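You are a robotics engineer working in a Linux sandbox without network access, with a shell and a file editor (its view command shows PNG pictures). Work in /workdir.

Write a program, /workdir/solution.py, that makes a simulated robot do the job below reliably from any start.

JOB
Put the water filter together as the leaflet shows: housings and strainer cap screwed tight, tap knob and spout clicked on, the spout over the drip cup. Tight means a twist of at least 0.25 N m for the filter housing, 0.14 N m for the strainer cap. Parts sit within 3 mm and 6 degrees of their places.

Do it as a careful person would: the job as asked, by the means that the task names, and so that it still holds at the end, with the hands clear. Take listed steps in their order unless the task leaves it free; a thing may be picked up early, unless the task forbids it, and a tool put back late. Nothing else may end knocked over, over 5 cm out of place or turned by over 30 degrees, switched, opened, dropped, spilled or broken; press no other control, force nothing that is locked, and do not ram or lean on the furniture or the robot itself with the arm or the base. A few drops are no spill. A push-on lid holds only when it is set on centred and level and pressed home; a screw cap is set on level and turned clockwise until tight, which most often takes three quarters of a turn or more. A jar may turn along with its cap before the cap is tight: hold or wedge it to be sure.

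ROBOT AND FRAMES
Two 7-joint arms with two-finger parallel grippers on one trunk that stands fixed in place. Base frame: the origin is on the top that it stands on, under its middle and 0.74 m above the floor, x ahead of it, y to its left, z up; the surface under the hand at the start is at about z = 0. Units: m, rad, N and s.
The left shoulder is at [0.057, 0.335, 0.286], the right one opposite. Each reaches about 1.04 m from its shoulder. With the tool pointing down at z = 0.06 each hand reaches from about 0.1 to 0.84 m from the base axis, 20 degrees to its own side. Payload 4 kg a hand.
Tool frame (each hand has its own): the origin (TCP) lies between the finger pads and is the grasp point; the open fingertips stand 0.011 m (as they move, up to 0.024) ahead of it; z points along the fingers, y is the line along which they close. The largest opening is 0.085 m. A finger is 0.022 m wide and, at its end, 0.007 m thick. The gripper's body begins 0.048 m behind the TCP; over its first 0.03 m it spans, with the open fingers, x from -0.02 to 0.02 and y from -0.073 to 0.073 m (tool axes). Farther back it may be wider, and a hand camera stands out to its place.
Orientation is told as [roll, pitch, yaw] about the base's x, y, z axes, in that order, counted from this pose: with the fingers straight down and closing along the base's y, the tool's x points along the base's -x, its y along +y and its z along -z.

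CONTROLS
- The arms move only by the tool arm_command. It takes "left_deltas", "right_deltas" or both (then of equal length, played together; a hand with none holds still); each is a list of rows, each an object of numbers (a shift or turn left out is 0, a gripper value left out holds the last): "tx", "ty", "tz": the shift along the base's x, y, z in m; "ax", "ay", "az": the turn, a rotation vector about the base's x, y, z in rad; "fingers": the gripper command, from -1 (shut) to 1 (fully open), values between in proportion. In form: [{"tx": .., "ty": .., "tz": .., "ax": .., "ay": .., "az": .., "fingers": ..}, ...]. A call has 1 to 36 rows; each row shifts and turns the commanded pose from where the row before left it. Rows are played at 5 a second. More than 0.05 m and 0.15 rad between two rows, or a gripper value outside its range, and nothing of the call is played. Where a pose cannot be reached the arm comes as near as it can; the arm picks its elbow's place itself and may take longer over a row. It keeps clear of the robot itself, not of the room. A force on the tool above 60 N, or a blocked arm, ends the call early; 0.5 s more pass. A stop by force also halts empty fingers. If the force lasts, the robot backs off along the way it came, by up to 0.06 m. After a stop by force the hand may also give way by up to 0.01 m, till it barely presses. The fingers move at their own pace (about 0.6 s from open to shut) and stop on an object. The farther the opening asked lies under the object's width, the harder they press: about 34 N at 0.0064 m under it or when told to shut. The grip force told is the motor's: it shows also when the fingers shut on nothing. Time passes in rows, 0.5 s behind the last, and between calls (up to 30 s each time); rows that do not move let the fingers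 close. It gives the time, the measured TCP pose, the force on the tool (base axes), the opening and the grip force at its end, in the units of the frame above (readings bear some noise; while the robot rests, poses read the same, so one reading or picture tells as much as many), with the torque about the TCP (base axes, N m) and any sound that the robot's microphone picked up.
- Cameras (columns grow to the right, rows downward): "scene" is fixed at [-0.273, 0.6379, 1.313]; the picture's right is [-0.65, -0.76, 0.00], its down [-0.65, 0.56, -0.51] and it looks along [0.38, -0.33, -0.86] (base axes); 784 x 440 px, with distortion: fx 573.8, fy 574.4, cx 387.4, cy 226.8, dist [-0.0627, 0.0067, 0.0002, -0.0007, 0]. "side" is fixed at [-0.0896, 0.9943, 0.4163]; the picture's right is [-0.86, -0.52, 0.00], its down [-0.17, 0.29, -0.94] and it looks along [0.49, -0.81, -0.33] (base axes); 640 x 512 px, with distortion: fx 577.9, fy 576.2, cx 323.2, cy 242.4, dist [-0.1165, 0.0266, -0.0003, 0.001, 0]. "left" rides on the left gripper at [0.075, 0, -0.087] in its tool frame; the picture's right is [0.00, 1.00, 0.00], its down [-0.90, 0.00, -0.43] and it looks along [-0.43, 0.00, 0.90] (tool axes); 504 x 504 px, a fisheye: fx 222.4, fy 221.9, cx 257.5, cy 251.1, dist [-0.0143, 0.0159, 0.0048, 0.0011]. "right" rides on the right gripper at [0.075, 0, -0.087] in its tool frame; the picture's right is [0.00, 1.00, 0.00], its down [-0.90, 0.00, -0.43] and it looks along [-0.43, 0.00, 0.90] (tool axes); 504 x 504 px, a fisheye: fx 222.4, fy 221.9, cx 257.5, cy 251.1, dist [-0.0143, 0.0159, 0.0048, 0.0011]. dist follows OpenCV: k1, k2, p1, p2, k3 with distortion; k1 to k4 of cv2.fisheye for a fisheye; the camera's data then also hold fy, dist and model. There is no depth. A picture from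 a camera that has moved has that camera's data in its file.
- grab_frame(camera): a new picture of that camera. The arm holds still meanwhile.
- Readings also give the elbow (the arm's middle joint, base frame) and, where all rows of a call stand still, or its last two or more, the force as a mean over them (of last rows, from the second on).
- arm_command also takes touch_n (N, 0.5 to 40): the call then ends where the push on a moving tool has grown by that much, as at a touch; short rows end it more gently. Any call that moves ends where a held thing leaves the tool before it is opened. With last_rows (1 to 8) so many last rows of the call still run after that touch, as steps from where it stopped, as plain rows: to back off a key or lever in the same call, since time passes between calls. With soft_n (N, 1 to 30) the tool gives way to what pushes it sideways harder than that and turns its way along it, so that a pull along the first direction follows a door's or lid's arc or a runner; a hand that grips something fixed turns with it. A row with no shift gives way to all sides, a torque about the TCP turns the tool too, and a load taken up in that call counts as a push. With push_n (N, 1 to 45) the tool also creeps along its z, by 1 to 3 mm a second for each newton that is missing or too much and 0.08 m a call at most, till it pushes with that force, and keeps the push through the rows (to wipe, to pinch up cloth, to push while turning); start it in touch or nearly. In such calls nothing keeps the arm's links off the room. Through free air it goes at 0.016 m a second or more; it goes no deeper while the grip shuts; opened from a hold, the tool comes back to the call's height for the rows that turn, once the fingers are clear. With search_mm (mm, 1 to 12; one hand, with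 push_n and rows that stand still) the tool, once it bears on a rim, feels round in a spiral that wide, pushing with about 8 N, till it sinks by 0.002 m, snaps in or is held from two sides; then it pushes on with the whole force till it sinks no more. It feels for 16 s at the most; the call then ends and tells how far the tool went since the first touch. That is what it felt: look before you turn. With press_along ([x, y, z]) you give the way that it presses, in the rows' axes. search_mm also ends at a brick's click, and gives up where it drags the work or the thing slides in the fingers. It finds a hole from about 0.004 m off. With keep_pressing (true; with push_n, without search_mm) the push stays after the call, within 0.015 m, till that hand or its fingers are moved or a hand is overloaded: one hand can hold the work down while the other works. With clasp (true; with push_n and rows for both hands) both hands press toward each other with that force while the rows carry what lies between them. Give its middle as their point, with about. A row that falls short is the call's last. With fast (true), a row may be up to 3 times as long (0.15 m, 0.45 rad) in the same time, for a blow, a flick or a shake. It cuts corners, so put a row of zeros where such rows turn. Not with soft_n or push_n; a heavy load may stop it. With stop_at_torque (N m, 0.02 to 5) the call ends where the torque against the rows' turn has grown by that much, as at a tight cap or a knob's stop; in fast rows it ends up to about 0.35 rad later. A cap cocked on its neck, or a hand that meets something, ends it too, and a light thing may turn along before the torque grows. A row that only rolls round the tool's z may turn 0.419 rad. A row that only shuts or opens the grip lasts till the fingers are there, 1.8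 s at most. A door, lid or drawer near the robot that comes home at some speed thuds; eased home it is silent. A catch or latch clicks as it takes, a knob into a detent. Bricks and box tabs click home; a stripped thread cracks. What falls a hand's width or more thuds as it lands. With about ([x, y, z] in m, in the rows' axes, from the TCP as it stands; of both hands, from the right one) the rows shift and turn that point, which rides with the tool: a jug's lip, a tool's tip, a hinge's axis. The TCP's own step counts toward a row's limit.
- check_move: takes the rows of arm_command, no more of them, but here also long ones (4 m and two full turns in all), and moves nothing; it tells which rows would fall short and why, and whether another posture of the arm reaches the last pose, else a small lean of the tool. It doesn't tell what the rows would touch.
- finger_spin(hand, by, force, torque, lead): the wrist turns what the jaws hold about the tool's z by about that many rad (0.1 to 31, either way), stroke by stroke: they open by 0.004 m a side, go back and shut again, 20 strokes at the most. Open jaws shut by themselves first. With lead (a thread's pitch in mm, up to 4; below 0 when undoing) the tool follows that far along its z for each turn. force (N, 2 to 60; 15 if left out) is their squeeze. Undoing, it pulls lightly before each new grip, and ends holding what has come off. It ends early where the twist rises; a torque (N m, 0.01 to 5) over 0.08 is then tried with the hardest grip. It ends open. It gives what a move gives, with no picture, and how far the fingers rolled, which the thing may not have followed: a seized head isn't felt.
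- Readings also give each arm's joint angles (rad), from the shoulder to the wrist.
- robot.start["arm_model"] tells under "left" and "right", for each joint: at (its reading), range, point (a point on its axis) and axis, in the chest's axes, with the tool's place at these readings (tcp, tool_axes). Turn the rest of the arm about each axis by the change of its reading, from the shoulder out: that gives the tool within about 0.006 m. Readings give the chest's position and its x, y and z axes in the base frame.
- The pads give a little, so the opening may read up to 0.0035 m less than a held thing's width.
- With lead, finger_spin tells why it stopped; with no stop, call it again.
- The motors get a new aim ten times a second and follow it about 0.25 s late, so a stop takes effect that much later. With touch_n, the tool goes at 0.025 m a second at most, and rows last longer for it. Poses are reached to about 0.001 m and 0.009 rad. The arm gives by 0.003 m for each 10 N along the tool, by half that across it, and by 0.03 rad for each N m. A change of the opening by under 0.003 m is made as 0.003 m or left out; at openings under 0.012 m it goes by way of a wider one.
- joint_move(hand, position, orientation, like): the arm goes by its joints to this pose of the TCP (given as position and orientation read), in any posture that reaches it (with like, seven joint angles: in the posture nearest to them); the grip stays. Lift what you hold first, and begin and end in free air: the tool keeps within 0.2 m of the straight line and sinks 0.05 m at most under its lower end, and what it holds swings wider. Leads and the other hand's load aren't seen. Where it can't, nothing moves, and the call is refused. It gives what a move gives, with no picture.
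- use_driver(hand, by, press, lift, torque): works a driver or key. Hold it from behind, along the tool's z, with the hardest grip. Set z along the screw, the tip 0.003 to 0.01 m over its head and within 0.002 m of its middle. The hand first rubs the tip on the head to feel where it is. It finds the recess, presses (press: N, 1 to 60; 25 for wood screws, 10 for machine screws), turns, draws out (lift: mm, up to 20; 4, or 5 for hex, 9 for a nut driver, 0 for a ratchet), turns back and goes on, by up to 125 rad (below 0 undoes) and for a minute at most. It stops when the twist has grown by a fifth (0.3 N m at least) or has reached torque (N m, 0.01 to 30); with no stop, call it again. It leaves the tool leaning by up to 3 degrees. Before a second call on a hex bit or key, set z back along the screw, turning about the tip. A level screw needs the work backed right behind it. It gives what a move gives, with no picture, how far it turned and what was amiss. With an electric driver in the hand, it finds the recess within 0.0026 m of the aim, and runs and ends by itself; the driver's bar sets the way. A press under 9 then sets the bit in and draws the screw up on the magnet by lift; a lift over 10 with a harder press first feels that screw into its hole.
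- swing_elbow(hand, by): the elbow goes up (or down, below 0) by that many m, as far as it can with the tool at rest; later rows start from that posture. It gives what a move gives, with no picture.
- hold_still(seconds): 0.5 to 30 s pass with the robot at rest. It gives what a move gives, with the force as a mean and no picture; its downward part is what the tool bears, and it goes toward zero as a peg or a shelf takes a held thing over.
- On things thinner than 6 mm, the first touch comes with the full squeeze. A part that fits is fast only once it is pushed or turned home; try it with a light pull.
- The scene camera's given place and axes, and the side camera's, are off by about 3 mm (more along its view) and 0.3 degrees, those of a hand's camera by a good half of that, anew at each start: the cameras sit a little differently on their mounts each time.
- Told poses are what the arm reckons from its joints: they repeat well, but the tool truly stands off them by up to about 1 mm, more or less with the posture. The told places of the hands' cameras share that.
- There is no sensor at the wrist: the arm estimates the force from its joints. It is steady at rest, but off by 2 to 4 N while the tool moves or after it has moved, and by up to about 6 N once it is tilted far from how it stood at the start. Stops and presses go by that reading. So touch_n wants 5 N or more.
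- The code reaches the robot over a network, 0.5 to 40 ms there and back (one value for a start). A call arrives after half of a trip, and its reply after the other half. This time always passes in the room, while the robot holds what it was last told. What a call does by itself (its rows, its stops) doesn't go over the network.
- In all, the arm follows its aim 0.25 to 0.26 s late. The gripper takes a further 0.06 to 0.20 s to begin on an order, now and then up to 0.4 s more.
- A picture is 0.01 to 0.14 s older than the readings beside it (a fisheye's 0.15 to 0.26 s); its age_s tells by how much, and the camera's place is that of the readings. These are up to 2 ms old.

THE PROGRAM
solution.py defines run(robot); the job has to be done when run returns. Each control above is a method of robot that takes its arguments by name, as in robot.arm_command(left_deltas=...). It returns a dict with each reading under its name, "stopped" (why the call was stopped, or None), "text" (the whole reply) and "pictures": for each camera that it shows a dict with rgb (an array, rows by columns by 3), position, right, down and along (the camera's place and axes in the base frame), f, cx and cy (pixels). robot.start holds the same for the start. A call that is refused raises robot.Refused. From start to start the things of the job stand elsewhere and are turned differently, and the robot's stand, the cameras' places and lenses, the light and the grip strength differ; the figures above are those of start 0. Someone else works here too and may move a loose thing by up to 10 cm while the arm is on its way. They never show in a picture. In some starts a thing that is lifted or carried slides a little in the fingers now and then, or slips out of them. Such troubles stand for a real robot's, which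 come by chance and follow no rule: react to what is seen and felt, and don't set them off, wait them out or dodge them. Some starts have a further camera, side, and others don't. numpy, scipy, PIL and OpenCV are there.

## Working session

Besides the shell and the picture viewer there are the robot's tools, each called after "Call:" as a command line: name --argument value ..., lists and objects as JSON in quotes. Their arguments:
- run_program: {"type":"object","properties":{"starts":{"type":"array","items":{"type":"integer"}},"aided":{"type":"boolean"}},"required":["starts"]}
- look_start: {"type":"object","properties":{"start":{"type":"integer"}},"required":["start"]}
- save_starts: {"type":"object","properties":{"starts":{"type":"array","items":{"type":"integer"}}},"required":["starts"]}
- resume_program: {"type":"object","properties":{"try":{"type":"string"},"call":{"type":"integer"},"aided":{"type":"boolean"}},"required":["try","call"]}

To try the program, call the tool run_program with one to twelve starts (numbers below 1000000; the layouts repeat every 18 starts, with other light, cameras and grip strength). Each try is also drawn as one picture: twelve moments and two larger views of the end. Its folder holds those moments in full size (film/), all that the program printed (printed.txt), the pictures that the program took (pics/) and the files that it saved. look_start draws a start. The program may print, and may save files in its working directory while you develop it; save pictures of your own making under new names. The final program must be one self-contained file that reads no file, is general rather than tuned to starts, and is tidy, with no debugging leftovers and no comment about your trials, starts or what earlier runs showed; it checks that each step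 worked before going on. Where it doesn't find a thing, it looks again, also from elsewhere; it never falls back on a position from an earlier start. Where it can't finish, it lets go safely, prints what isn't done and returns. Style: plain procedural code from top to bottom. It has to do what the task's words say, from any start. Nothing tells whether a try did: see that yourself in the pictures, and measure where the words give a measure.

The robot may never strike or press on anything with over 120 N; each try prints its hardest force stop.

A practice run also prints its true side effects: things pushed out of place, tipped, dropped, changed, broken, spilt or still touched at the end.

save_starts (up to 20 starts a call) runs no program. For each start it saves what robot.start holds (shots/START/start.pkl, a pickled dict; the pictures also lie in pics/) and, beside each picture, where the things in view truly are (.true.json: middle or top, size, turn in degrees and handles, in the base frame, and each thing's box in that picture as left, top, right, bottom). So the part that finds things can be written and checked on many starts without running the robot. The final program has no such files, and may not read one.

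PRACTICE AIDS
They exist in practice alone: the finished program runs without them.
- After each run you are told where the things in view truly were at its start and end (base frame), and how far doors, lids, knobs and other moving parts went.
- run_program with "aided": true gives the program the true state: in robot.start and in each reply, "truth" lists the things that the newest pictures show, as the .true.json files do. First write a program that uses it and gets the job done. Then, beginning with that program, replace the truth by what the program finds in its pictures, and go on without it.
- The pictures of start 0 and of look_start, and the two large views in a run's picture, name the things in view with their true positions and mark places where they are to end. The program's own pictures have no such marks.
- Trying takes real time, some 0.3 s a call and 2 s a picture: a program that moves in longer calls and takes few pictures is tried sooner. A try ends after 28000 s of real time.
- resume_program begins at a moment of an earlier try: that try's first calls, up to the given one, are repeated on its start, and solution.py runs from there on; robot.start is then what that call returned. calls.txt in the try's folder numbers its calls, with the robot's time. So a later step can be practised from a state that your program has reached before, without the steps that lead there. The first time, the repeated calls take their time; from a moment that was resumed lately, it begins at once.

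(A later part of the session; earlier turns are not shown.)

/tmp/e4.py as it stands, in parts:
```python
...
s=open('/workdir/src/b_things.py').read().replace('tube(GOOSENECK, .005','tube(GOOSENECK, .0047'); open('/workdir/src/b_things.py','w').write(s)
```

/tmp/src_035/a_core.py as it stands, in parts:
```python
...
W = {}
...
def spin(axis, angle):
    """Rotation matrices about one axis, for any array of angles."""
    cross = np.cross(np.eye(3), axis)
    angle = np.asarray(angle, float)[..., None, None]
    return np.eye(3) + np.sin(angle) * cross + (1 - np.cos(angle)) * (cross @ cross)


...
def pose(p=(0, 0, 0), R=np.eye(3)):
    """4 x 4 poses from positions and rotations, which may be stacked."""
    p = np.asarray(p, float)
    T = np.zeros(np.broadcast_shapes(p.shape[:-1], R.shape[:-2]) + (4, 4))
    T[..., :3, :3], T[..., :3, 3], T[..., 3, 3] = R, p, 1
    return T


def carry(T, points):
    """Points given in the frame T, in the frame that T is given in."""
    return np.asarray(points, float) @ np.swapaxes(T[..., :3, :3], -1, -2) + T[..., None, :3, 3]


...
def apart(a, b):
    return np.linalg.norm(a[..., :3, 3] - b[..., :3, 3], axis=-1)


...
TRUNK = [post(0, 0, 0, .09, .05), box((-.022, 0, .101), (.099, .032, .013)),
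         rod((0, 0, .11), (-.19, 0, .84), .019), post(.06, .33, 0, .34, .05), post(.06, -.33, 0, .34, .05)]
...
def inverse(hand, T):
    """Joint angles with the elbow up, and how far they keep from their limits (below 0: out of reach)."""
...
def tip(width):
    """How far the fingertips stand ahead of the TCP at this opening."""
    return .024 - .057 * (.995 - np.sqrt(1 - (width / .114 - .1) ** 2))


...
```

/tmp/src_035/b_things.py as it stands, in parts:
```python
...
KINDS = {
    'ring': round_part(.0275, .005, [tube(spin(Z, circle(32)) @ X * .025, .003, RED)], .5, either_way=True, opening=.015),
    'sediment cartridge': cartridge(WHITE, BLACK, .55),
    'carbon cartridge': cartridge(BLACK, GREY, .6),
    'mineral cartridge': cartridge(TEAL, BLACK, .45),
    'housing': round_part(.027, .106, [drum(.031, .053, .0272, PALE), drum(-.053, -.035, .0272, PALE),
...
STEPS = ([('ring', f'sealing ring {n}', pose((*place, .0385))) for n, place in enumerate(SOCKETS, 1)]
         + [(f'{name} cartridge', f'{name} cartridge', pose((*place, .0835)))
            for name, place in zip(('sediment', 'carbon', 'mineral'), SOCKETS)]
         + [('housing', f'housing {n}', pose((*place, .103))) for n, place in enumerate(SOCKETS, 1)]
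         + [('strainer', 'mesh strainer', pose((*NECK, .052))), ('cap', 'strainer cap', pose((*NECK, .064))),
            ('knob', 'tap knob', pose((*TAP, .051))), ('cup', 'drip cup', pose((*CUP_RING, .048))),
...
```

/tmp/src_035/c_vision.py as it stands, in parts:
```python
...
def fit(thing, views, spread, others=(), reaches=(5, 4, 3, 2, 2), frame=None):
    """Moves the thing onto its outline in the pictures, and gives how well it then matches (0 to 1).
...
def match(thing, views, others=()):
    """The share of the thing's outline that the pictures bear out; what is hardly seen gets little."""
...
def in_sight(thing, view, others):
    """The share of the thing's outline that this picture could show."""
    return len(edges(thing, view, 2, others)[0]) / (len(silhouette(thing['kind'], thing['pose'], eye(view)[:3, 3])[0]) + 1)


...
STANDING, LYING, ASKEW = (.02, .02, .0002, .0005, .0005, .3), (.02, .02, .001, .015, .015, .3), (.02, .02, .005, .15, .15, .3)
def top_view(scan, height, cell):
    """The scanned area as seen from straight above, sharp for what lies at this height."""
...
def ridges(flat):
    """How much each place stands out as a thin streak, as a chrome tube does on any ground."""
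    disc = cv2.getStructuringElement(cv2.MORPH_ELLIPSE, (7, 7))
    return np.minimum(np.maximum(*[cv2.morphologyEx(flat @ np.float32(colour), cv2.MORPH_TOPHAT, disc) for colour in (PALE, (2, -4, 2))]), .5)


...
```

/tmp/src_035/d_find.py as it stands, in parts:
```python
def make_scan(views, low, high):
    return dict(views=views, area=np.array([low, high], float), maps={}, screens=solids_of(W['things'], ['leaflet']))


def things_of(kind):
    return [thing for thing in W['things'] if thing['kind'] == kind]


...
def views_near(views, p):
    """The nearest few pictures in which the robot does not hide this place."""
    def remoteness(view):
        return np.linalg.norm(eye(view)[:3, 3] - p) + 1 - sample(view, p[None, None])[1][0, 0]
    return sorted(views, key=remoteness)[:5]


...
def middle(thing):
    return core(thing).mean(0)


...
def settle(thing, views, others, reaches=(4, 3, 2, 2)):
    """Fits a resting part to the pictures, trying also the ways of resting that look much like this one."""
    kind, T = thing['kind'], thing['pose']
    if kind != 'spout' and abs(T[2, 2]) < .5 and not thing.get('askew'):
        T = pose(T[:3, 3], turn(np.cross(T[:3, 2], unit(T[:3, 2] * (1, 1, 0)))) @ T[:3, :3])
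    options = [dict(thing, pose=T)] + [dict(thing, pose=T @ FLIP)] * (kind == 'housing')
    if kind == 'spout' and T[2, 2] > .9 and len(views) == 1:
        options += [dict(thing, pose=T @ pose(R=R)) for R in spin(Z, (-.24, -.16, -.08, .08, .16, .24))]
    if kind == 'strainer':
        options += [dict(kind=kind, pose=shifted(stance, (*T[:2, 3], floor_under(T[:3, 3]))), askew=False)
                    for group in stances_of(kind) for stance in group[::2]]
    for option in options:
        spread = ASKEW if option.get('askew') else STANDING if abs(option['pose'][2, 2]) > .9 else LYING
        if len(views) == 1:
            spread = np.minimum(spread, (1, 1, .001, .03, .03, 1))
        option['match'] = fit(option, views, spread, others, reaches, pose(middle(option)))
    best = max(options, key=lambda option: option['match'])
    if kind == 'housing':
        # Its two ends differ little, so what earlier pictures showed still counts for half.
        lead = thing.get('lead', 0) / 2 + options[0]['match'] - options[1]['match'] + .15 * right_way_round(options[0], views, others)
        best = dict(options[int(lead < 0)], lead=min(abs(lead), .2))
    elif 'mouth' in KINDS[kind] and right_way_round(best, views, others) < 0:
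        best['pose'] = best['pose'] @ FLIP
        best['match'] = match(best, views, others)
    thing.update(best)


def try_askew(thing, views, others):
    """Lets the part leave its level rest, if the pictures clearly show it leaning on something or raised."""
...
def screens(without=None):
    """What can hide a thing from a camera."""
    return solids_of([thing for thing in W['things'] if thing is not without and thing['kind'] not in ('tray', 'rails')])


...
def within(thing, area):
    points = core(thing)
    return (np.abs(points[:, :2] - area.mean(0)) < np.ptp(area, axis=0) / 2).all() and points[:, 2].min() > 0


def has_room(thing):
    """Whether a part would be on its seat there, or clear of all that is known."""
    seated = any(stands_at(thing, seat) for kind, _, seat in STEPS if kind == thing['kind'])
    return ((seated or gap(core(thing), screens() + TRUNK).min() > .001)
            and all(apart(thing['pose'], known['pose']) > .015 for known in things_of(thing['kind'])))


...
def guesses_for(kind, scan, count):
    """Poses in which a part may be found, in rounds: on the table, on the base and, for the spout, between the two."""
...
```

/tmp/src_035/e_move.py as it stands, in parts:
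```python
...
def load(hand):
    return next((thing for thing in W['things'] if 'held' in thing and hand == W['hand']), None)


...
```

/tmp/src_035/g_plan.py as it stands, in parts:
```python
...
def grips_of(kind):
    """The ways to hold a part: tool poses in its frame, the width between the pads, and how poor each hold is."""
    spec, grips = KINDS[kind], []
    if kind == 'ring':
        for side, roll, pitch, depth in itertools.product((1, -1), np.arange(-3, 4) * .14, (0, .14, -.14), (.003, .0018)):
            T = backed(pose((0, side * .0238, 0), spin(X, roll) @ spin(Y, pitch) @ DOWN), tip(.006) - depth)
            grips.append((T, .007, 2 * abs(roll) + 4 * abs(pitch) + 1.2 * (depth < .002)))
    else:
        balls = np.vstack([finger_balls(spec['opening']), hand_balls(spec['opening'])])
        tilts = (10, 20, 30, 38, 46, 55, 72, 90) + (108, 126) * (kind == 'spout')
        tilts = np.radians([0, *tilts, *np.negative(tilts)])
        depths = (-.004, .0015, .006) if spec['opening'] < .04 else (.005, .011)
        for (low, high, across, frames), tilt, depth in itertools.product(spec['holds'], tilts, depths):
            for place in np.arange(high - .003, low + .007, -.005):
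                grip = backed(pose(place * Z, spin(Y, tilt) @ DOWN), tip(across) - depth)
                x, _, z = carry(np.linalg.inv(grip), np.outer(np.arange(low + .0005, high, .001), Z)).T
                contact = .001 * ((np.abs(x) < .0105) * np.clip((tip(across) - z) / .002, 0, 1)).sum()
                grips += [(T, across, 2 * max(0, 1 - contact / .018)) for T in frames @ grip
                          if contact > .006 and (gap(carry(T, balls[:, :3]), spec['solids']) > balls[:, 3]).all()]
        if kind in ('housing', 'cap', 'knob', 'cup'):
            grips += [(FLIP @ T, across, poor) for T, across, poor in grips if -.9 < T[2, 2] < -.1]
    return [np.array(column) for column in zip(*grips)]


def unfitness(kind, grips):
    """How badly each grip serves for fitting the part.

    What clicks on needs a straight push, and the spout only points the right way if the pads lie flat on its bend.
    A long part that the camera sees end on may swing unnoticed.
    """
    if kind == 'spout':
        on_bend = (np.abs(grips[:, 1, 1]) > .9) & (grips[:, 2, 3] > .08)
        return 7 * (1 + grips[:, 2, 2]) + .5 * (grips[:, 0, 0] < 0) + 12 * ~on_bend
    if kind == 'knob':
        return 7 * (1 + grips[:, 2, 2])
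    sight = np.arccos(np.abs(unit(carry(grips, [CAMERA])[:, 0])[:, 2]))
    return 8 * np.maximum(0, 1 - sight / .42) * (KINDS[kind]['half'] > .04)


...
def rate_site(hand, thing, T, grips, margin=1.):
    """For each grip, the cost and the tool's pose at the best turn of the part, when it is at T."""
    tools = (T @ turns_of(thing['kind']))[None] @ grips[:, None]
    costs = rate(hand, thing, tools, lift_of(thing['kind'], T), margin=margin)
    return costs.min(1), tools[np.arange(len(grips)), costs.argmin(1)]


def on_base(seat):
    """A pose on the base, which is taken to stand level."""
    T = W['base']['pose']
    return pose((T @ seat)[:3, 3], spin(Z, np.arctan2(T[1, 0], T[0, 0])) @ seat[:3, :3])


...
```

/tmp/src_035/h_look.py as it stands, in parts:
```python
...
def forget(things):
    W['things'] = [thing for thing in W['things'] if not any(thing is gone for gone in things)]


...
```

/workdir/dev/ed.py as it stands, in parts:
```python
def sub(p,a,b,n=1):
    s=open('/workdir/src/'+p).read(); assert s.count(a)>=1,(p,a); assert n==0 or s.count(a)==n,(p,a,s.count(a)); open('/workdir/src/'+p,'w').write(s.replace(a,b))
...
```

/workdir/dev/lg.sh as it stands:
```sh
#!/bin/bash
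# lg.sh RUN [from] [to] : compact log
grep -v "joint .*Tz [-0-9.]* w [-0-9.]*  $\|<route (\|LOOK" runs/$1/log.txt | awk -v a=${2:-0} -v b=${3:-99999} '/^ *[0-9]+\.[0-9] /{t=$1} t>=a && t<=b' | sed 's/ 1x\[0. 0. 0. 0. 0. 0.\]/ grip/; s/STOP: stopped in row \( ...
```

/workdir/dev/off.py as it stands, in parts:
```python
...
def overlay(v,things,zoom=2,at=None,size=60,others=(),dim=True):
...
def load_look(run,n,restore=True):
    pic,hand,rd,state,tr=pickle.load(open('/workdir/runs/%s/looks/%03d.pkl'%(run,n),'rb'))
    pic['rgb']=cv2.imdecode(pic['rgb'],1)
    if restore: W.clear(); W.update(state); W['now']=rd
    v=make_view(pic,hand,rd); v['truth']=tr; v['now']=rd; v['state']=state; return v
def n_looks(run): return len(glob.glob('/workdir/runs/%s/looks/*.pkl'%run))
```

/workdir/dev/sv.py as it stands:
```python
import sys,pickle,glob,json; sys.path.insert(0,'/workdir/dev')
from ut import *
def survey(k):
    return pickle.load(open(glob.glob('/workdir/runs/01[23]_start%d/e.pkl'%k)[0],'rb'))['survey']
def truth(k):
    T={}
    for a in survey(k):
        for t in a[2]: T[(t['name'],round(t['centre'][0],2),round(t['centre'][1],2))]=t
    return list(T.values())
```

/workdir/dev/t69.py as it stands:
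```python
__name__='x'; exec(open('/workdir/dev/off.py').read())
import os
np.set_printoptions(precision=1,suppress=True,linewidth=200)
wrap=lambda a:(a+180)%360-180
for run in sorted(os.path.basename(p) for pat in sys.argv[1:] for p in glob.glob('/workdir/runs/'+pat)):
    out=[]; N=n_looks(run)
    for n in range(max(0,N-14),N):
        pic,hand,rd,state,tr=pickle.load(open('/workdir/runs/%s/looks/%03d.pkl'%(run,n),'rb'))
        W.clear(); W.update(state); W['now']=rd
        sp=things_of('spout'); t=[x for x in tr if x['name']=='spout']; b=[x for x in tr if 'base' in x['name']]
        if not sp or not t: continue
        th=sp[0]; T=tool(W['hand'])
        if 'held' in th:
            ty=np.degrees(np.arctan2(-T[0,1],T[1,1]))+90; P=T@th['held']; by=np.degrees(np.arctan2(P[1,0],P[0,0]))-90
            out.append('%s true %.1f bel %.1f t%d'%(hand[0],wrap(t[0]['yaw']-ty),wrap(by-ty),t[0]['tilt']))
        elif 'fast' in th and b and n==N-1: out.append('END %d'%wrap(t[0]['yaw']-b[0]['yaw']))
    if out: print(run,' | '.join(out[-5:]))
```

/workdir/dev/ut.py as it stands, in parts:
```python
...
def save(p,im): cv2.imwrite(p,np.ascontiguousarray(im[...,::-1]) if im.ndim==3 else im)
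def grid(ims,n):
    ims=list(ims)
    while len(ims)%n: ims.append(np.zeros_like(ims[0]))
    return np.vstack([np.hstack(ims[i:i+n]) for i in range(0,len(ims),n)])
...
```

View /workdir/dev/a.png

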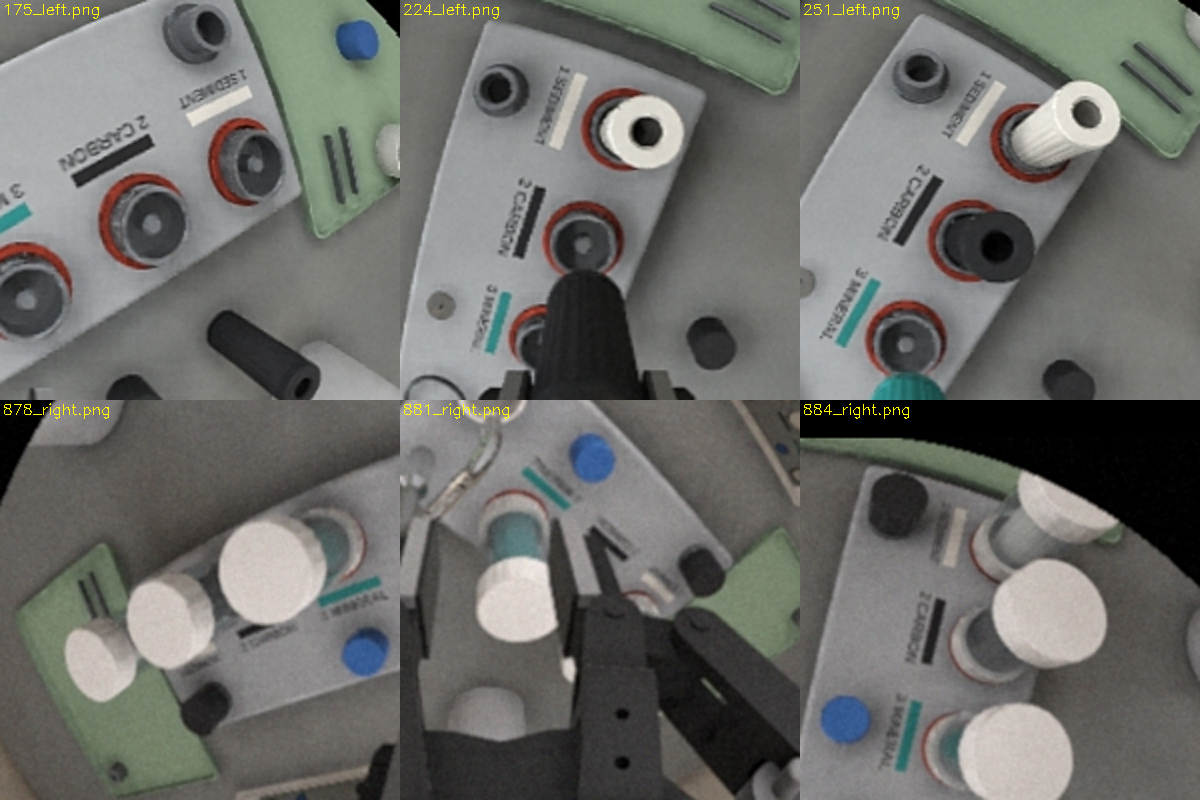

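```bash
cd /workdir && cat dev/build.sh; python dev/t69.py '034_*' | cut -c1-260; python - <<'E'
__name__='x'; import sys; exec(open('/workdir/dev/off.py').read())
np.set_printoptions(precision=3,suppress=True)
for run in ('034_start57','034_start52','034_start54','034_start55','034_start56'):
    for n in range(20,n_looks(run)):
        pic,hand,rd,state,tr=pickle.load(open('/workdir/runs/%s/looks/%03d.pkl'%(run,n),'rb'))
        t=[t for t in tr if t['name']=='spout']
        b=[b for b in state['things'] if b['kind']=='spout']
        if t and b and 'held' not in b[0] and 'fast' not in b[0] and b[0]['pose'][2,2]>.9 and t[0]['centre'][2]>.09:
            T=b[0]['pose']; print(run,n,round(rd['time']),t[0]['centre'],t[0]['yaw'],t[0]['tilt'],'bel',np.round(carry(T,[(-.037,0,.068)])[0],3),round((np.degrees(np.arctan2(T[1,0],T[0,0]))+90)%360-180))
E
W=170 dev/lg.sh 034_start57 280 317 | grep -v "LOOK\|route"
```

```text
#!/bin/bash
# build.sh            -> clean solution.py ;  build.sh '{start:[steps]}' -> with the debug tail
cd /workdir
python - "$@" <<'PY'
import glob,sys
s='\n\n\n'.join(open(f).read().strip('\n') for f in sorted(glob.glob('src/[a-y]_*.py')))+'\n'
if len(sys.argv)>1: s+='\n_ONLY = '+sys.argv[1]+'\n'+open('dev/z_debug.py').read()
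open('solution.py','w').write(s); compile(s,'solution.py','exec'); print(s.count('\n'),'lines')
PY
034_start52 r true -0.4 bel 0.1 t0 | l true -0.4 bel 0.1 t0 | r true -0.4 bel 0.1 t0 | r true -0.4 bel 0.1 t2 | END 1
034_start54 l true 0.4 bel -0.1 t3 | r true 0.4 bel -0.1 t3 | l true 0.4 bel -0.1 t3 | l true 0.6 bel -0.1 t1 | END 0
034_start55 l true 0.2 bel 0.0 t0 | r true 0.2 bel 0.0 t0 | l true 0.2 bel 0.0 t0 | l true 0.7 bel 0.1 t0 | END 0
034_start56 r true -3.6 bel -0.3 t1 | l true -3.6 bel -0.2 t1 | r true -3.6 bel -0.2 t1 | r true -3.6 bel -0.3 t1 | END -2
034_start57 r true -10.2 bel 0.1 t2 | l true -10.2 bel 0.1 t2 | r true -10.2 bel 0.1 t2 | r true -10.2 bel 0.0 t1 | END -10
034_start57 36 328 [0.35, -0.28, 0.103] -86.0 4 bel [ 0.351 -0.277  0.102] -87
034_start52 43 412 [0.345, -0.244, 0.106] -177.0 10 bel [ 0.368 -0.252  0.103] 156
034_start52 44 423 [0.344, -0.245, 0.106] -177.0 10 bel [ 0.371 -0.252  0.103] 144
034_start52 45 437 [0.345, -0.244, 0.106] -177.0 10 bel [ 0.362 -0.248  0.103] 159
034_start52 61 623 [0.311, -0.294, 0.103] -84.0 4 bel [ 0.312 -0.296  0.103] -84
034_start54 47 426 [0.432, -0.032, 0.103] 130.0 5 bel [ 0.431 -0.031  0.102] 130
034_start55 40 343 [0.371, -0.026, 0.103] -156.0 5 bel [ 0.368 -0.027  0.104] -152
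034_start56 47 431 [0.347, -0.29, 0.103] -62.0 5 bel [ 0.351 -0.292  0.103] -60
 280.8 <follow_load True spou@[ 353. -277. 218.] err [-0.7 3.5 -1.7] tilt 0.8/1 m0.16 
 280.8 <follow_base True base@[ 342. -146. 29.] err [-1.1 1.8 -0. ] tilt 0.0/0 yaw -86.7/-87.0 m0.60 
 282.1 #129 r 1x[ 0.9 1.7 -0.9 -0.8 -0.2 0.3] -> [ 391.2 -254.7 195.3] F [-2.4 -1.2 -0.1] Tz 0.26 w 22.1 
 286.0 #130 r 17x[ -0.3 -0.1 -80.7 0. -0. -0.2] {'touch_n': 7} -> [ 390.5 -255.4 115.6] F [-2.3 -1.5 -2. ] Tz 0.22 w 22.1 
 287.0 <follow_base True base@[ 342. -147. 29.] err [-0.7 0.8 0.1] tilt 0.0/0 yaw -86.6/-87.0 m0.51 
 287.7 #133 r 1x[ 0.7 -0.6 -0.7 -0. -0. 0.5] -> [ 391.8 -255.2 115.3] F [-3.3 -1.2 -1.1] Tz 0.37 w 22.1 
 287.7 >set_down right <[ 391.5 -255.7 86.7] 56deg> 0 0.008 True
 289.7 #134 r 6x[ -0.3 -0.5 -22.6 -0.1 0. -0.1] {'touch_n': 7} -> [ 391.3 -255.3 95.8] F [-1.6 -2.3 0.1] Tz 0.03 w 22.1 STOP6 touch
 290.7 #135 r 1x[ 0.2 -0.4 -3.1 -0. -0. -0.1] {'touch_n': 7} -> [ 391.3 -255.3 95.3] F [-2.4 1.2 -1.5] Tz 0.15 w 22.1 STOP1 touch
 309.0 #136 r 6x[0. 0. 0. 0. 0. 0.] {'push_n': 9, 'press_along': [0, 0, -1], 'search_mm': 5} -> [ 389.6 -252.6 79. ] F [-4.1 -1.5 6.5] Tz 0.40 w 21.6 
 310.5 #137 r 4x[0. 0. 7.7 0. 0. 0. ] {'touch_n': 6} -> [ 389.4 -252.2 80.5] F [-1.6 -1.2 -0.4] Tz 0.25 w 21.6 STOP4 touch
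 311.8 #138 r 4x[ 0.2 -0.4 6.2 -0.5 0.1 0.1] {'touch_n': 6} -> [ 389.7 -251.3 86.6] F [-4.4 -2.5 -1.8] Tz 0.56 w 21.6 
 311.8 <set_down True 
 312.9 #139 r grip -> [ 389.7 -251.3 86.6] F [-4.1 -2.7 -1.2] Tz 0.55 w 33.6 
 314.2 #140 r 4x[-1.6 17. 10.4 0. 0. 0. ] {'touch_n': 12} -> [ 387.8 -234.7 96.5] F [-2.2 -0.6 -0.6] Tz 0.18 w 33.6 
 315.1 #141 r 2x[-2.1 25.9 16.2 -0.1 -0. -0. ] -> [ 385.6 -208.7 113.4] F [-3.2 -2. -2.6] Tz 0.42 w 33.6 
 316.0 #142 r 2x[ 0.1 -0.1 49.1 -0.1 -0. -0. ] -> [ 386.2 -209. 162.5] F [-2.6 0.1 -1.3] Tz 0.15 w 33.6 
 316.0 <put True 
 316.0 <advance True [cpu 4.8]
 316.0 >advance 13
 316.0 <plan_move (2.779,right,<[ 388.1 -274.7 150. ] 33deg>,0.01,None) [cpu 1.3]
 316.0 >pick spou right <[ 388.1 -274.7 150. ] 33deg> 0.01
 316.0 >calibrate_hand right
 316.0 <calibrate_hand None True [-0.9 1.7 2.7] [-0.9 -1.8 -0.6] 
```

```bash
cd /workdir && cat > dev/t80.py <<'E'
# before / after single-view settle of the spout: RUN:n ...
__name__='x'; exec(open('/workdir/dev/off.py').read())
ims=[]
for a in sys.argv[1:]:
    run,n=a.split(':'); v=load_look(run,int(n)); sp=things_of('spout')[0]; oth=screens(sp); c=middle(sp)
    m0=match(sp,[v],oth); s=dict(sp); settle(s,[v],oth,(7,5,3,2,2))
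    yaw=lambda T: round((np.degrees(np.arctan2(T[1,0],T[0,0]))+90)%360-180)
    tr=[t for t in v['truth'] if t['name']=='spout']
    print(a,'m %.2f -> %.2f'%(m0,s['match']),'yaw',yaw(sp['pose']),yaw(s['pose']),'true',[(t['yaw'],t['tilt']) for t in tr],'sight %.2f %.2f'%(in_sight(sp,v,oth),in_sight(s,v,oth)))
    for t in (sp,s):
        im=overlay(v,[t],1.5,at=c,size=120,others=oth,dim=False); cv2.putText(im,a[4:],(2,14),0,.5,(255,255,0)); ims.append(im)
save('/workdir/dev/a.png',grid(ims,4))
E
grep -n "LOOK" runs/034_start53/log.txt | awk '$2>515 && $2<521'; python dev/t80.py 034_start57:36 034_start56:47 034_start53:$(grep LOOK runs/034_start53/log.txt | awk '$1>515 && $1<521 {print $4}') 034_start52:43
```

```text
377: 519.5   #229 LOOK 59 l
034_start57:36 m 0.16 -> 0.47 yaw -87 -68 true [(-86.0, 4)] sight 0.78 0.73
034_start56:47 m 0.30 -> 0.38 yaw -60 -61 true [(-62.0, 5)] sight 0.99 0.99
034_start53:59 m 0.19 -> 0.20 yaw 135 137 true [(-45.0, 94)] sight 0.71 0.70
034_start52:43 m 0.15 -> 0.35 yaw 156 144 true [(-177.0, 10)] sight 0.99 0.99
```

View /workdir/dev/a.png

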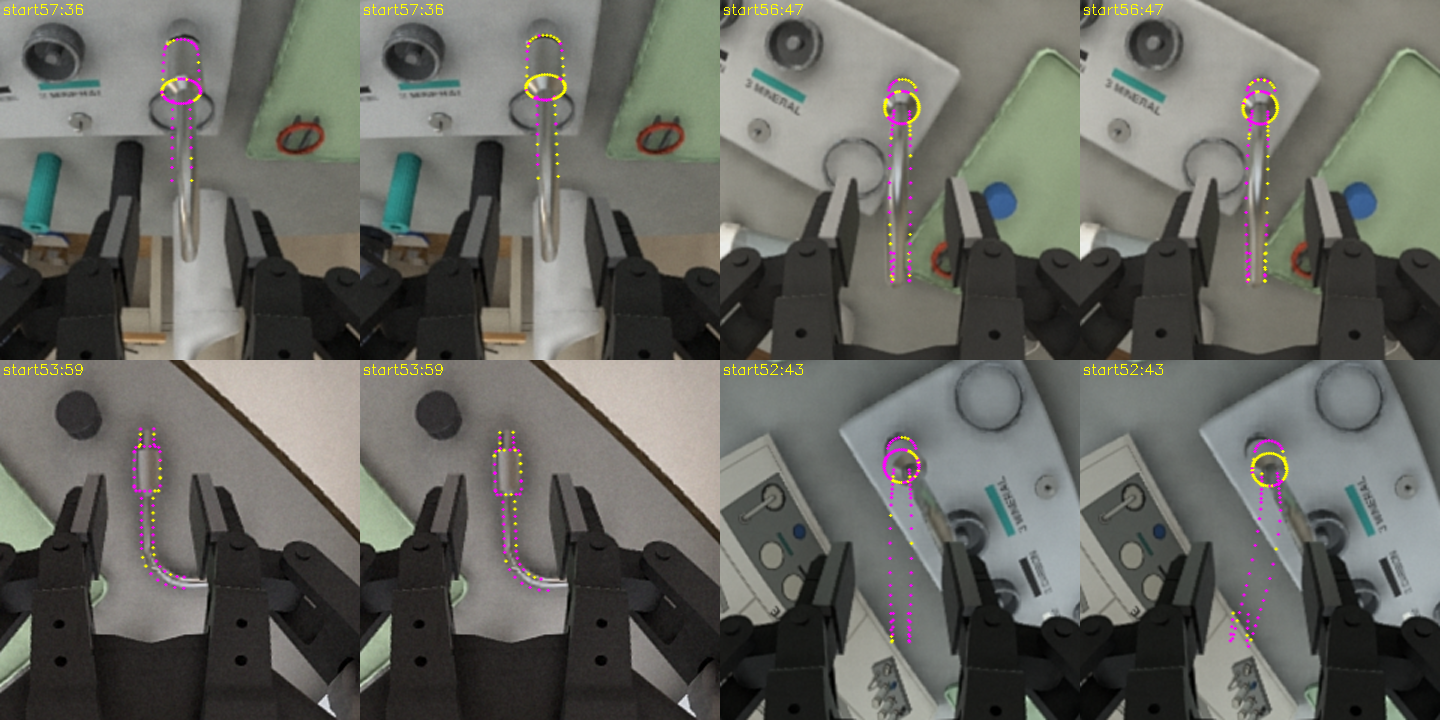

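```bash
cd /workdir && grep -h "<plan_move" runs/032_*/log.txt | sed 's/.*plan_move//' | awk '{print $1,$(NF-2),$(NF-1),$NF}' | cut -c1-60 | paste - - - ; grep -h ">set_down" runs/032_*/log.txt | grep -o "[0-9]*deg" | paste -s; python - <<'E'
__name__='x'; import sys; exec(open('/workdir/dev/off.py').read())
KINDS['ghost']=dict(solids=[])
yaw=lambda T: round((np.degrees(np.arctan2(T[1,0],T[0,0]))+90)%360-180,1)
cases=[('034_start57',36),('034_start56',47),('034_start52',43),('034_start54',47),('034_start55',40)]
import re
for f in sorted(glob.glob('/workdir/runs/032_*/log.txt')):
    L=open(f).read().split('\n'); i=[i for i,l in enumerate(L) if '<follow_parts' in l][0]; cases.append((f.split('/')[-2],int(re.search(r'LOOK (\d+)',L[i-1]).group(1))))
for run,n in cases:
    v=load_look(run,n); sp=things_of('spout')[0]; oth=screens(sp); out=[]
    for a in (0,-.24,-.16,-.08,.08,.16,.24):
        s=dict(sp,pose=sp['pose']@pose(R=spin(Z,a))); m=fit(s,[v],STANDING,oth,(7,5,3,2,2),pose(middle(s))); out.append('%6.1f:%.2f'%(yaw(s['pose']),m))
    print(run[:3],run[-2:],'true',[t['yaw'] for t in v['truth'] if t['name']=='spout'],'prior',yaw(sp['pose']),*out)
E
```

```text
(0.06948,right,<[ -531.4 119.7] 2deg>,0.01,None)	(0.08746,right,<[ -547.4 119.7] 2deg>,0.01,None)	(0.07208,right,<[ -577.8 119.8] 2deg>,0.01,None)
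(0.1895,right,<[ -623.2 119.8] 2deg>,0.01,None)	(0.08084,right,<[ -530.5 119.7] 2deg>,0.01,None)	(0.06513,right,<[ -562.7 119.7] 2deg>,0.01,None)
(0.2058,right,<[ -579.8 119.8] 2deg>,0.01,None)	(0.05955,right,<[ -307.4 119.4] 2deg>,0.01,None)	(0.0771,right,<[ -351.4 119.5] 2deg>,0.01,None)
(0.07128,right,<[ -530. 119.7] 2deg>,0.01,None)	(0.06696,right,<[ -529.6 119.7] 2deg>,0.01,None)	(0.2506,right,<[ -605.3 119.9] 2deg>,0.01,None)
2deg	1deg	1deg	0deg	1deg	0deg	0deg	0deg	0deg	0deg	0deg	1deg
034 57 true [-86.0] prior -86.6  -83.0:0.46 -100.5:0.42  -99.4:0.43  -87.4:0.47  -77.6:0.47  -72.3:0.47  -68.1:0.47
034 56 true [-62.0] prior -59.9  -60.9:0.38  -73.3:0.31  -62.2:0.36  -61.3:0.37  -57.0:0.34  -51.4:0.30  -43.7:0.35
034 52 true [-177.0] prior 156.2  151.8:0.35  138.8:0.34  143.7:0.35  148.4:0.35  153.3:0.34  157.2:0.33  164.5:0.33
034 54 true [130.0] prior 129.7  129.1:0.44  118.7:0.40  122.8:0.41  126.6:0.45  135.1:0.40  135.7:0.40  140.4:0.38
034 55 true [-156.0] prior -152.2 -155.5:0.54 -166.1:0.44 -157.1:0.48 -155.9:0.53 -145.8:0.40 -143.1:0.41 -138.6:0.41
032 65 true [-90.0] prior -89.6  -89.7:0.55  -96.6:0.37  -94.6:0.36  -89.8:0.55  -89.6:0.55  -89.1:0.53  -74.9:0.35
032 66 true [-80.0] prior -78.4  -79.3:0.52  -91.7:0.31  -80.5:0.49  -79.5:0.51  -79.2:0.52  -79.0:0.50  -76.7:0.38
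032 67 true [-90.0] prior -89.1  -89.7:0.47  -94.2:0.33  -90.4:0.48  -89.9:0.47  -89.6:0.47  -89.1:0.46  -74.7:0.31
032 68 true [-93.0] prior -92.8  -93.4:0.31 -106.5:0.19 -102.1:0.21  -93.9:0.30  -93.2:0.31  -86.2:0.19  -84.7:0.21
032 69 true [-90.0] prior -89.2  -89.4:0.52  -96.7:0.34  -89.8:0.52  -89.5:0.52  -89.3:0.51  -88.9:0.51  -73.5:0.34
032 70 true [-96.0] prior -95.4  -95.7:0.54 -107.0:0.34  -96.6:0.53  -95.8:0.55  -95.5:0.55  -95.4:0.55  -91.6:0.38
032 71 true [-90.0] prior -89.0  -89.2:0.51 -103.3:0.37  -91.6:0.40  -89.3:0.52  -89.0:0.51  -88.7:0.49  -74.6:0.35
032 72 true [-85.0] prior -84.8  -85.1:0.49  -93.0:0.30  -86.8:0.41  -85.3:0.48  -85.0:0.48  -83.9:0.43  -78.6:0.31
032 73 true [-89.0] prior -88.1  -88.2:0.46  -96.5:0.34  -95.3:0.34  -88.5:0.46  -87.8:0.46  -80.4:0.38  -73.3:0.34
032 74 true [-90.0] prior -89.4  -89.8:0.52 -103.8:0.38  -98.0:0.37  -89.9:0.52  -89.7:0.52  -89.5:0.51  -88.1:0.46
032 75 true [-90.0] prior -89.4  -89.5:0.46  -98.2:0.35  -96.8:0.38  -93.8:0.38  -89.1:0.45  -82.5:0.35  -77.6:0.36
032 76 true [-87.0] prior -84.6  -86.2:0.30  -92.4:0.19  -91.7:0.18  -86.3:0.30  -85.8:0.29  -72.4:0.19  -68.0:0.19
```

```bash
cd /workdir && python - <<'E'
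__name__='x'; import sys; exec(open('/workdir/dev/off.py').read())
np.set_printoptions(precision=2,suppress=True,linewidth=200)
v=load_look('034_start57',36); sp=things_of('spout')[0]
g,w,p=grips_of('spout'); u=unfitness('spout',g); i=np.flatnonzero((u<1.5))
print(len(i), sp['pose'])
for T,name in ((sp['pose'],'pick'),(on_base(STEPS[13][2]),'end')):
    c=rate_site('right',sp,T,g[i])[0]
    for k in np.argsort(p[i]+u[i])[:40:5]: print(name,'tilt %.0f'%np.degrees(np.arcsin(g[i[k],0,2])),'cam',g[i[k],0,0]>0,'poor %.2f u %.2f c %.2f'%(p[i[k]],u[i[k]],c[k]), inverse('right',T@g[i[k]]))
print([(t['kind'],t['pose'][:3,3]) for t in W['things'] if apart(t['pose'],sp['pose'])<.2])
E
```

```text
96 [[ 1.   -0.06 -0.08  0.39]
 [ 0.06  1.   -0.   -0.27]
 [ 0.08  0.    1.    0.04]
 [ 0.    0.    0.    1.  ]]
pick tilt 0 cam True poor 0.00 u 0.00 c 2.07 (array([ 0.18,  0.21, -0.  ,  2.21,  0.02,  0.64, -0.13]), np.float64(0.3244255998560117))
pick tilt 0 cam True poor 0.50 u 0.00 c 2.07 (array([ 0.18,  0.2 , -0.  ,  2.2 ,  0.02,  0.66, -0.13]), np.float64(0.3309064139155158))
pick tilt -10 cam False poor 0.00 u 0.61 c inf (array([ 0.16,  0.32, -0.  ,  2.04, -0.01,  0.87,  3.05]), np.float64(0.003014102332930424))
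pick tilt 20 cam True poor 0.49 u 0.42 c inf (array([ 0.25,  0.06, -0.  ,  2.54,  0.57,  0.14, -0.74]), np.float64(-0.011068557784704058))
pick tilt 20 cam True poor 0.52 u 0.42 c inf (array([ 0.25,  0.06, -0.  ,  2.54,  0.55,  0.15, -0.71]), np.float64(-0.005688203988826412))
pick tilt -10 cam False poor 0.50 u 0.61 c inf (array([ 0.16,  0.31, -0.  ,  2.03, -0.01,  0.89,  3.05]), np.float64(0.003149885016079601))
pick tilt -10 cam False poor 0.55 u 0.61 c inf (array([ 0.16,  0.31, -0.  ,  2.04, -0.01,  0.89,  3.05]), np.float64(0.003373247917874078))
pick tilt 10 cam True poor 1.12 u 0.11 c 2.68 (array([ 0.2 ,  0.09, -0.  ,  2.36,  0.09,  0.44, -0.22]), np.float64(0.16872586532688105))
end tilt 0 cam True poor 0.00 u 0.00 c 2.01 (array([ 0.16,  0.27, -0.  ,  2.11, -0.  ,  0.76, -0.11]), np.float64(0.4207103732861719))
end tilt 0 cam True poor 0.50 u 0.00 c 2.01 (array([ 0.16,  0.26, -0.  ,  2.1 , -0.  ,  0.78, -0.11]), np.float64(0.427819066275819))
end tilt -10 cam False poor 0.00 u 0.61 c inf (array([ 0.15,  0.39, -0.  ,  1.95, -0.02,  0.98,  3.06]), np.float64(-0.008902300429061594))
end tilt 20 cam True poor 0.49 u 0.42 c 3.28 (array([ 0.22,  0.09, -0.  ,  2.44,  0.2 ,  0.27, -0.35]), np.float64(0.08780012756717159))
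end tilt 20 cam True poor 0.52 u 0.42 c 3.26 (array([ 0.22,  0.09, -0.  ,  2.44,  0.2 ,  0.28, -0.34]), np.float64(0.09313220235123021))
end tilt -10 cam False poor 0.50 u 0.61 c inf (array([ 0.15,  0.38, -0.  ,  1.94, -0.02,  1.  ,  3.06]), np.float64(-0.008725128578465302))
end tilt -10 cam False poor 0.55 u 0.61 c inf (array([ 0.15,  0.38, -0.  ,  1.94, -0.02,  1.  ,  3.06]), np.float64(-0.008548207519290862))
end tilt 10 cam True poor 1.12 u 0.11 c 2.26 (array([ 0.19,  0.15, -0.  ,  2.26,  0.04,  0.56, -0.16]), np.float64(0.26676468673004994))
[('base', array([ 0.34, -0.15,  0.  ])), ('carbon cartridge', array([ 0.2 , -0.23,  0.05])), ('knob', array([ 0.37, -0.47,  0.01])), ('spout', array([ 0.39, -0.27,  0.04]))]
```

```bash
cd /workdir && python - <<'E'
exec(open('/workdir/dev/ed.py').read())
sub('d_find.py',"""    if kind == 'spout' and T[2, 2] > .9 and len(views) == 1:
        options += [dict(thing, pose=T @ pose(R=R)) for R in spin(Z, (-.24, -.16, -.08, .08, .16, .24))]
""","")
sub('g_plan.py',"return 7 * (1 + grips[:, 2, 2]) + .5 * (grips[:, 0, 0] < 0) + 12 * ~on_bend","return 20 * (1 + grips[:, 2, 2]) + .5 * (grips[:, 0, 0] < 0) + 12 * ~on_bend")
sub('g_plan.py',"depths = (-.004, .0015, .006) if","depths = (-.004, .0005, .0035, .006) if")
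sub('g_plan.py',"np.clip((tip(across) - z) / .002, 0, 1)","np.clip((tip(across) - z) / .003, 0, 1)")
E
cat > dev/t81.py <<'E'
# replay the spout search on the looks of one survey: RUN t0 t1
__name__='x'; exec(open('/workdir/dev/off.py').read())
np.set_printoptions(precision=1,suppress=True,linewidth=200)
KINDS['ghost']=dict(solids=[])
def looks_between(run,t0,t1):
    return [int(l.split()[3]) for l in open('/workdir/runs/%s/log.txt'%run) if ' LOOK ' in l and t0<=float(l.split()[0])<=t1]
def case(run,t0,t1):
    ns=looks_between(run,t0,t1); V=[load_look(run,n) for n in ns]; forget(things_of('spout')); W['gone']=[]
    tr=[t for v in V for t in v['truth'] if t['name']=='spout'][-1]
    return V,tr,make_scan(V,W['table'][0]+.025,W['table'][1]-.025)
if len(sys.argv)>1 and sys.argv[0].endswith('t81.py'):
    ims=[]
    for a in sys.argv[1:]:
        run,t0,t1=a.split(':'); V,tr,scan=case(run,float(t0),float(t1)); c=np.array(tr['centre']); print(a,len(V),tr,W['table'].ravel()*1000)
        for r,poses in enumerate(guesses_for('spout',scan,10)):
            d=[np.linalg.norm(carry(T,[(-.037,0,.068)])[0]-c) for T in poses]
            for k in np.argsort(d)[:2]:
                if d[k]>.04: continue
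                th=dict(kind='spout',pose=poses[k]); vs=views_near(V,middle(th)); oth=screens()+TRUNK; settle(th,vs,oth); m=th['match']; try_askew(th,vs,oth)
                print(' round',r,'rank',k,'d %.0f'%(1000*d[k]),'m %.2f -> %.2f'%(m,th['match']),'err',(carry(th['pose'],[(-.037,0,.068)])[0]-c)*1000,within(th,scan['area']),has_room(th))
        for v in views_near(V,c)[:3]: ims.append(overlay(v,[],2,at=c,size=70))
        m=ridges(top_view(scan,.006,.0025)); i,j=((c[:2]-scan['area'][0])/.0025).astype(int); m=np.pad(m,50)[i:i+100,j:j+100]
        ims.append(cv2.resize(np.dstack([np.uint8(m*500)]*3),(280,280)))
    save('/workdir/dev/a.png',grid(ims,4))
E
python dev/t81.py 034_start53:520:607 034_start58:148:236 033_start52:149:237 033_start58:147:235
```

```text
034_start53:520:607 15 {'name': 'spout', 'centre': [0.432, 0.341, 0.01], 'size': [0.022, 0.097, 0.136], 'yaw': -45.0, 'tilt': 94, 'foot_top_z': [-0.007, 0.026]} [-140. -860.  665.  430.]
 round 0 rank 13 d 3 m 0.26 -> 0.26 err [-1.3 -2.  -0.3] True True
 round 0 rank 11 d 3 m 0.33 -> 0.33 err [ 0.4  3.  -0.2] True True
 round 2 rank 5 d 24 m 0.20 -> 0.20 err [-1.4 -3.9 23.2] True True
034_start58:148:236 15 {'name': 'spout', 'centre': [0.26, -0.325, 0.045], 'size': [0.022, 0.097, 0.136], 'yaw': 69.0, 'tilt': 127, 'foot_top_z': [-0.019, 0.109]} [-145. -865.  665.  435.]
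033_start52:149:237 16 {'name': 'spout', 'centre': [0.289, -0.275, 0.047], 'size': [0.022, 0.097, 0.136], 'yaw': 120.0, 'tilt': 95, 'foot_top_z': [0.027, 0.067]} [-150. -870.  670.  425.]
 round 1 rank 0 d 2 m 0.33 -> 0.33 err [ 2.1  0.6 -0.3] True True
 round 1 rank 3 d 7 m 0.22 -> 0.22 err [-0.7  6.2 -0.7] True True
033_start58:147:235 15 {'name': 'spout', 'centre': [0.269, -0.281, 0.047], 'size': [0.022, 0.097, 0.136], 'yaw': 117.0, 'tilt': 95, 'foot_top_z': [0.028, 0.067]} [-145. -865.  665.  430.]
 round 0 rank 4 d 36 m 0.18 -> 0.18 err [-28.8  -0.2  19.7] True True
 round 1 rank 0 d 3 m 0.34 -> 0.34 err [ 2.  -1.8 -0.7] True True
 round 1 rank 2 d 6 m 0.22 -> 0.22 err [ 2.5  4.4 -1.4] True True
```

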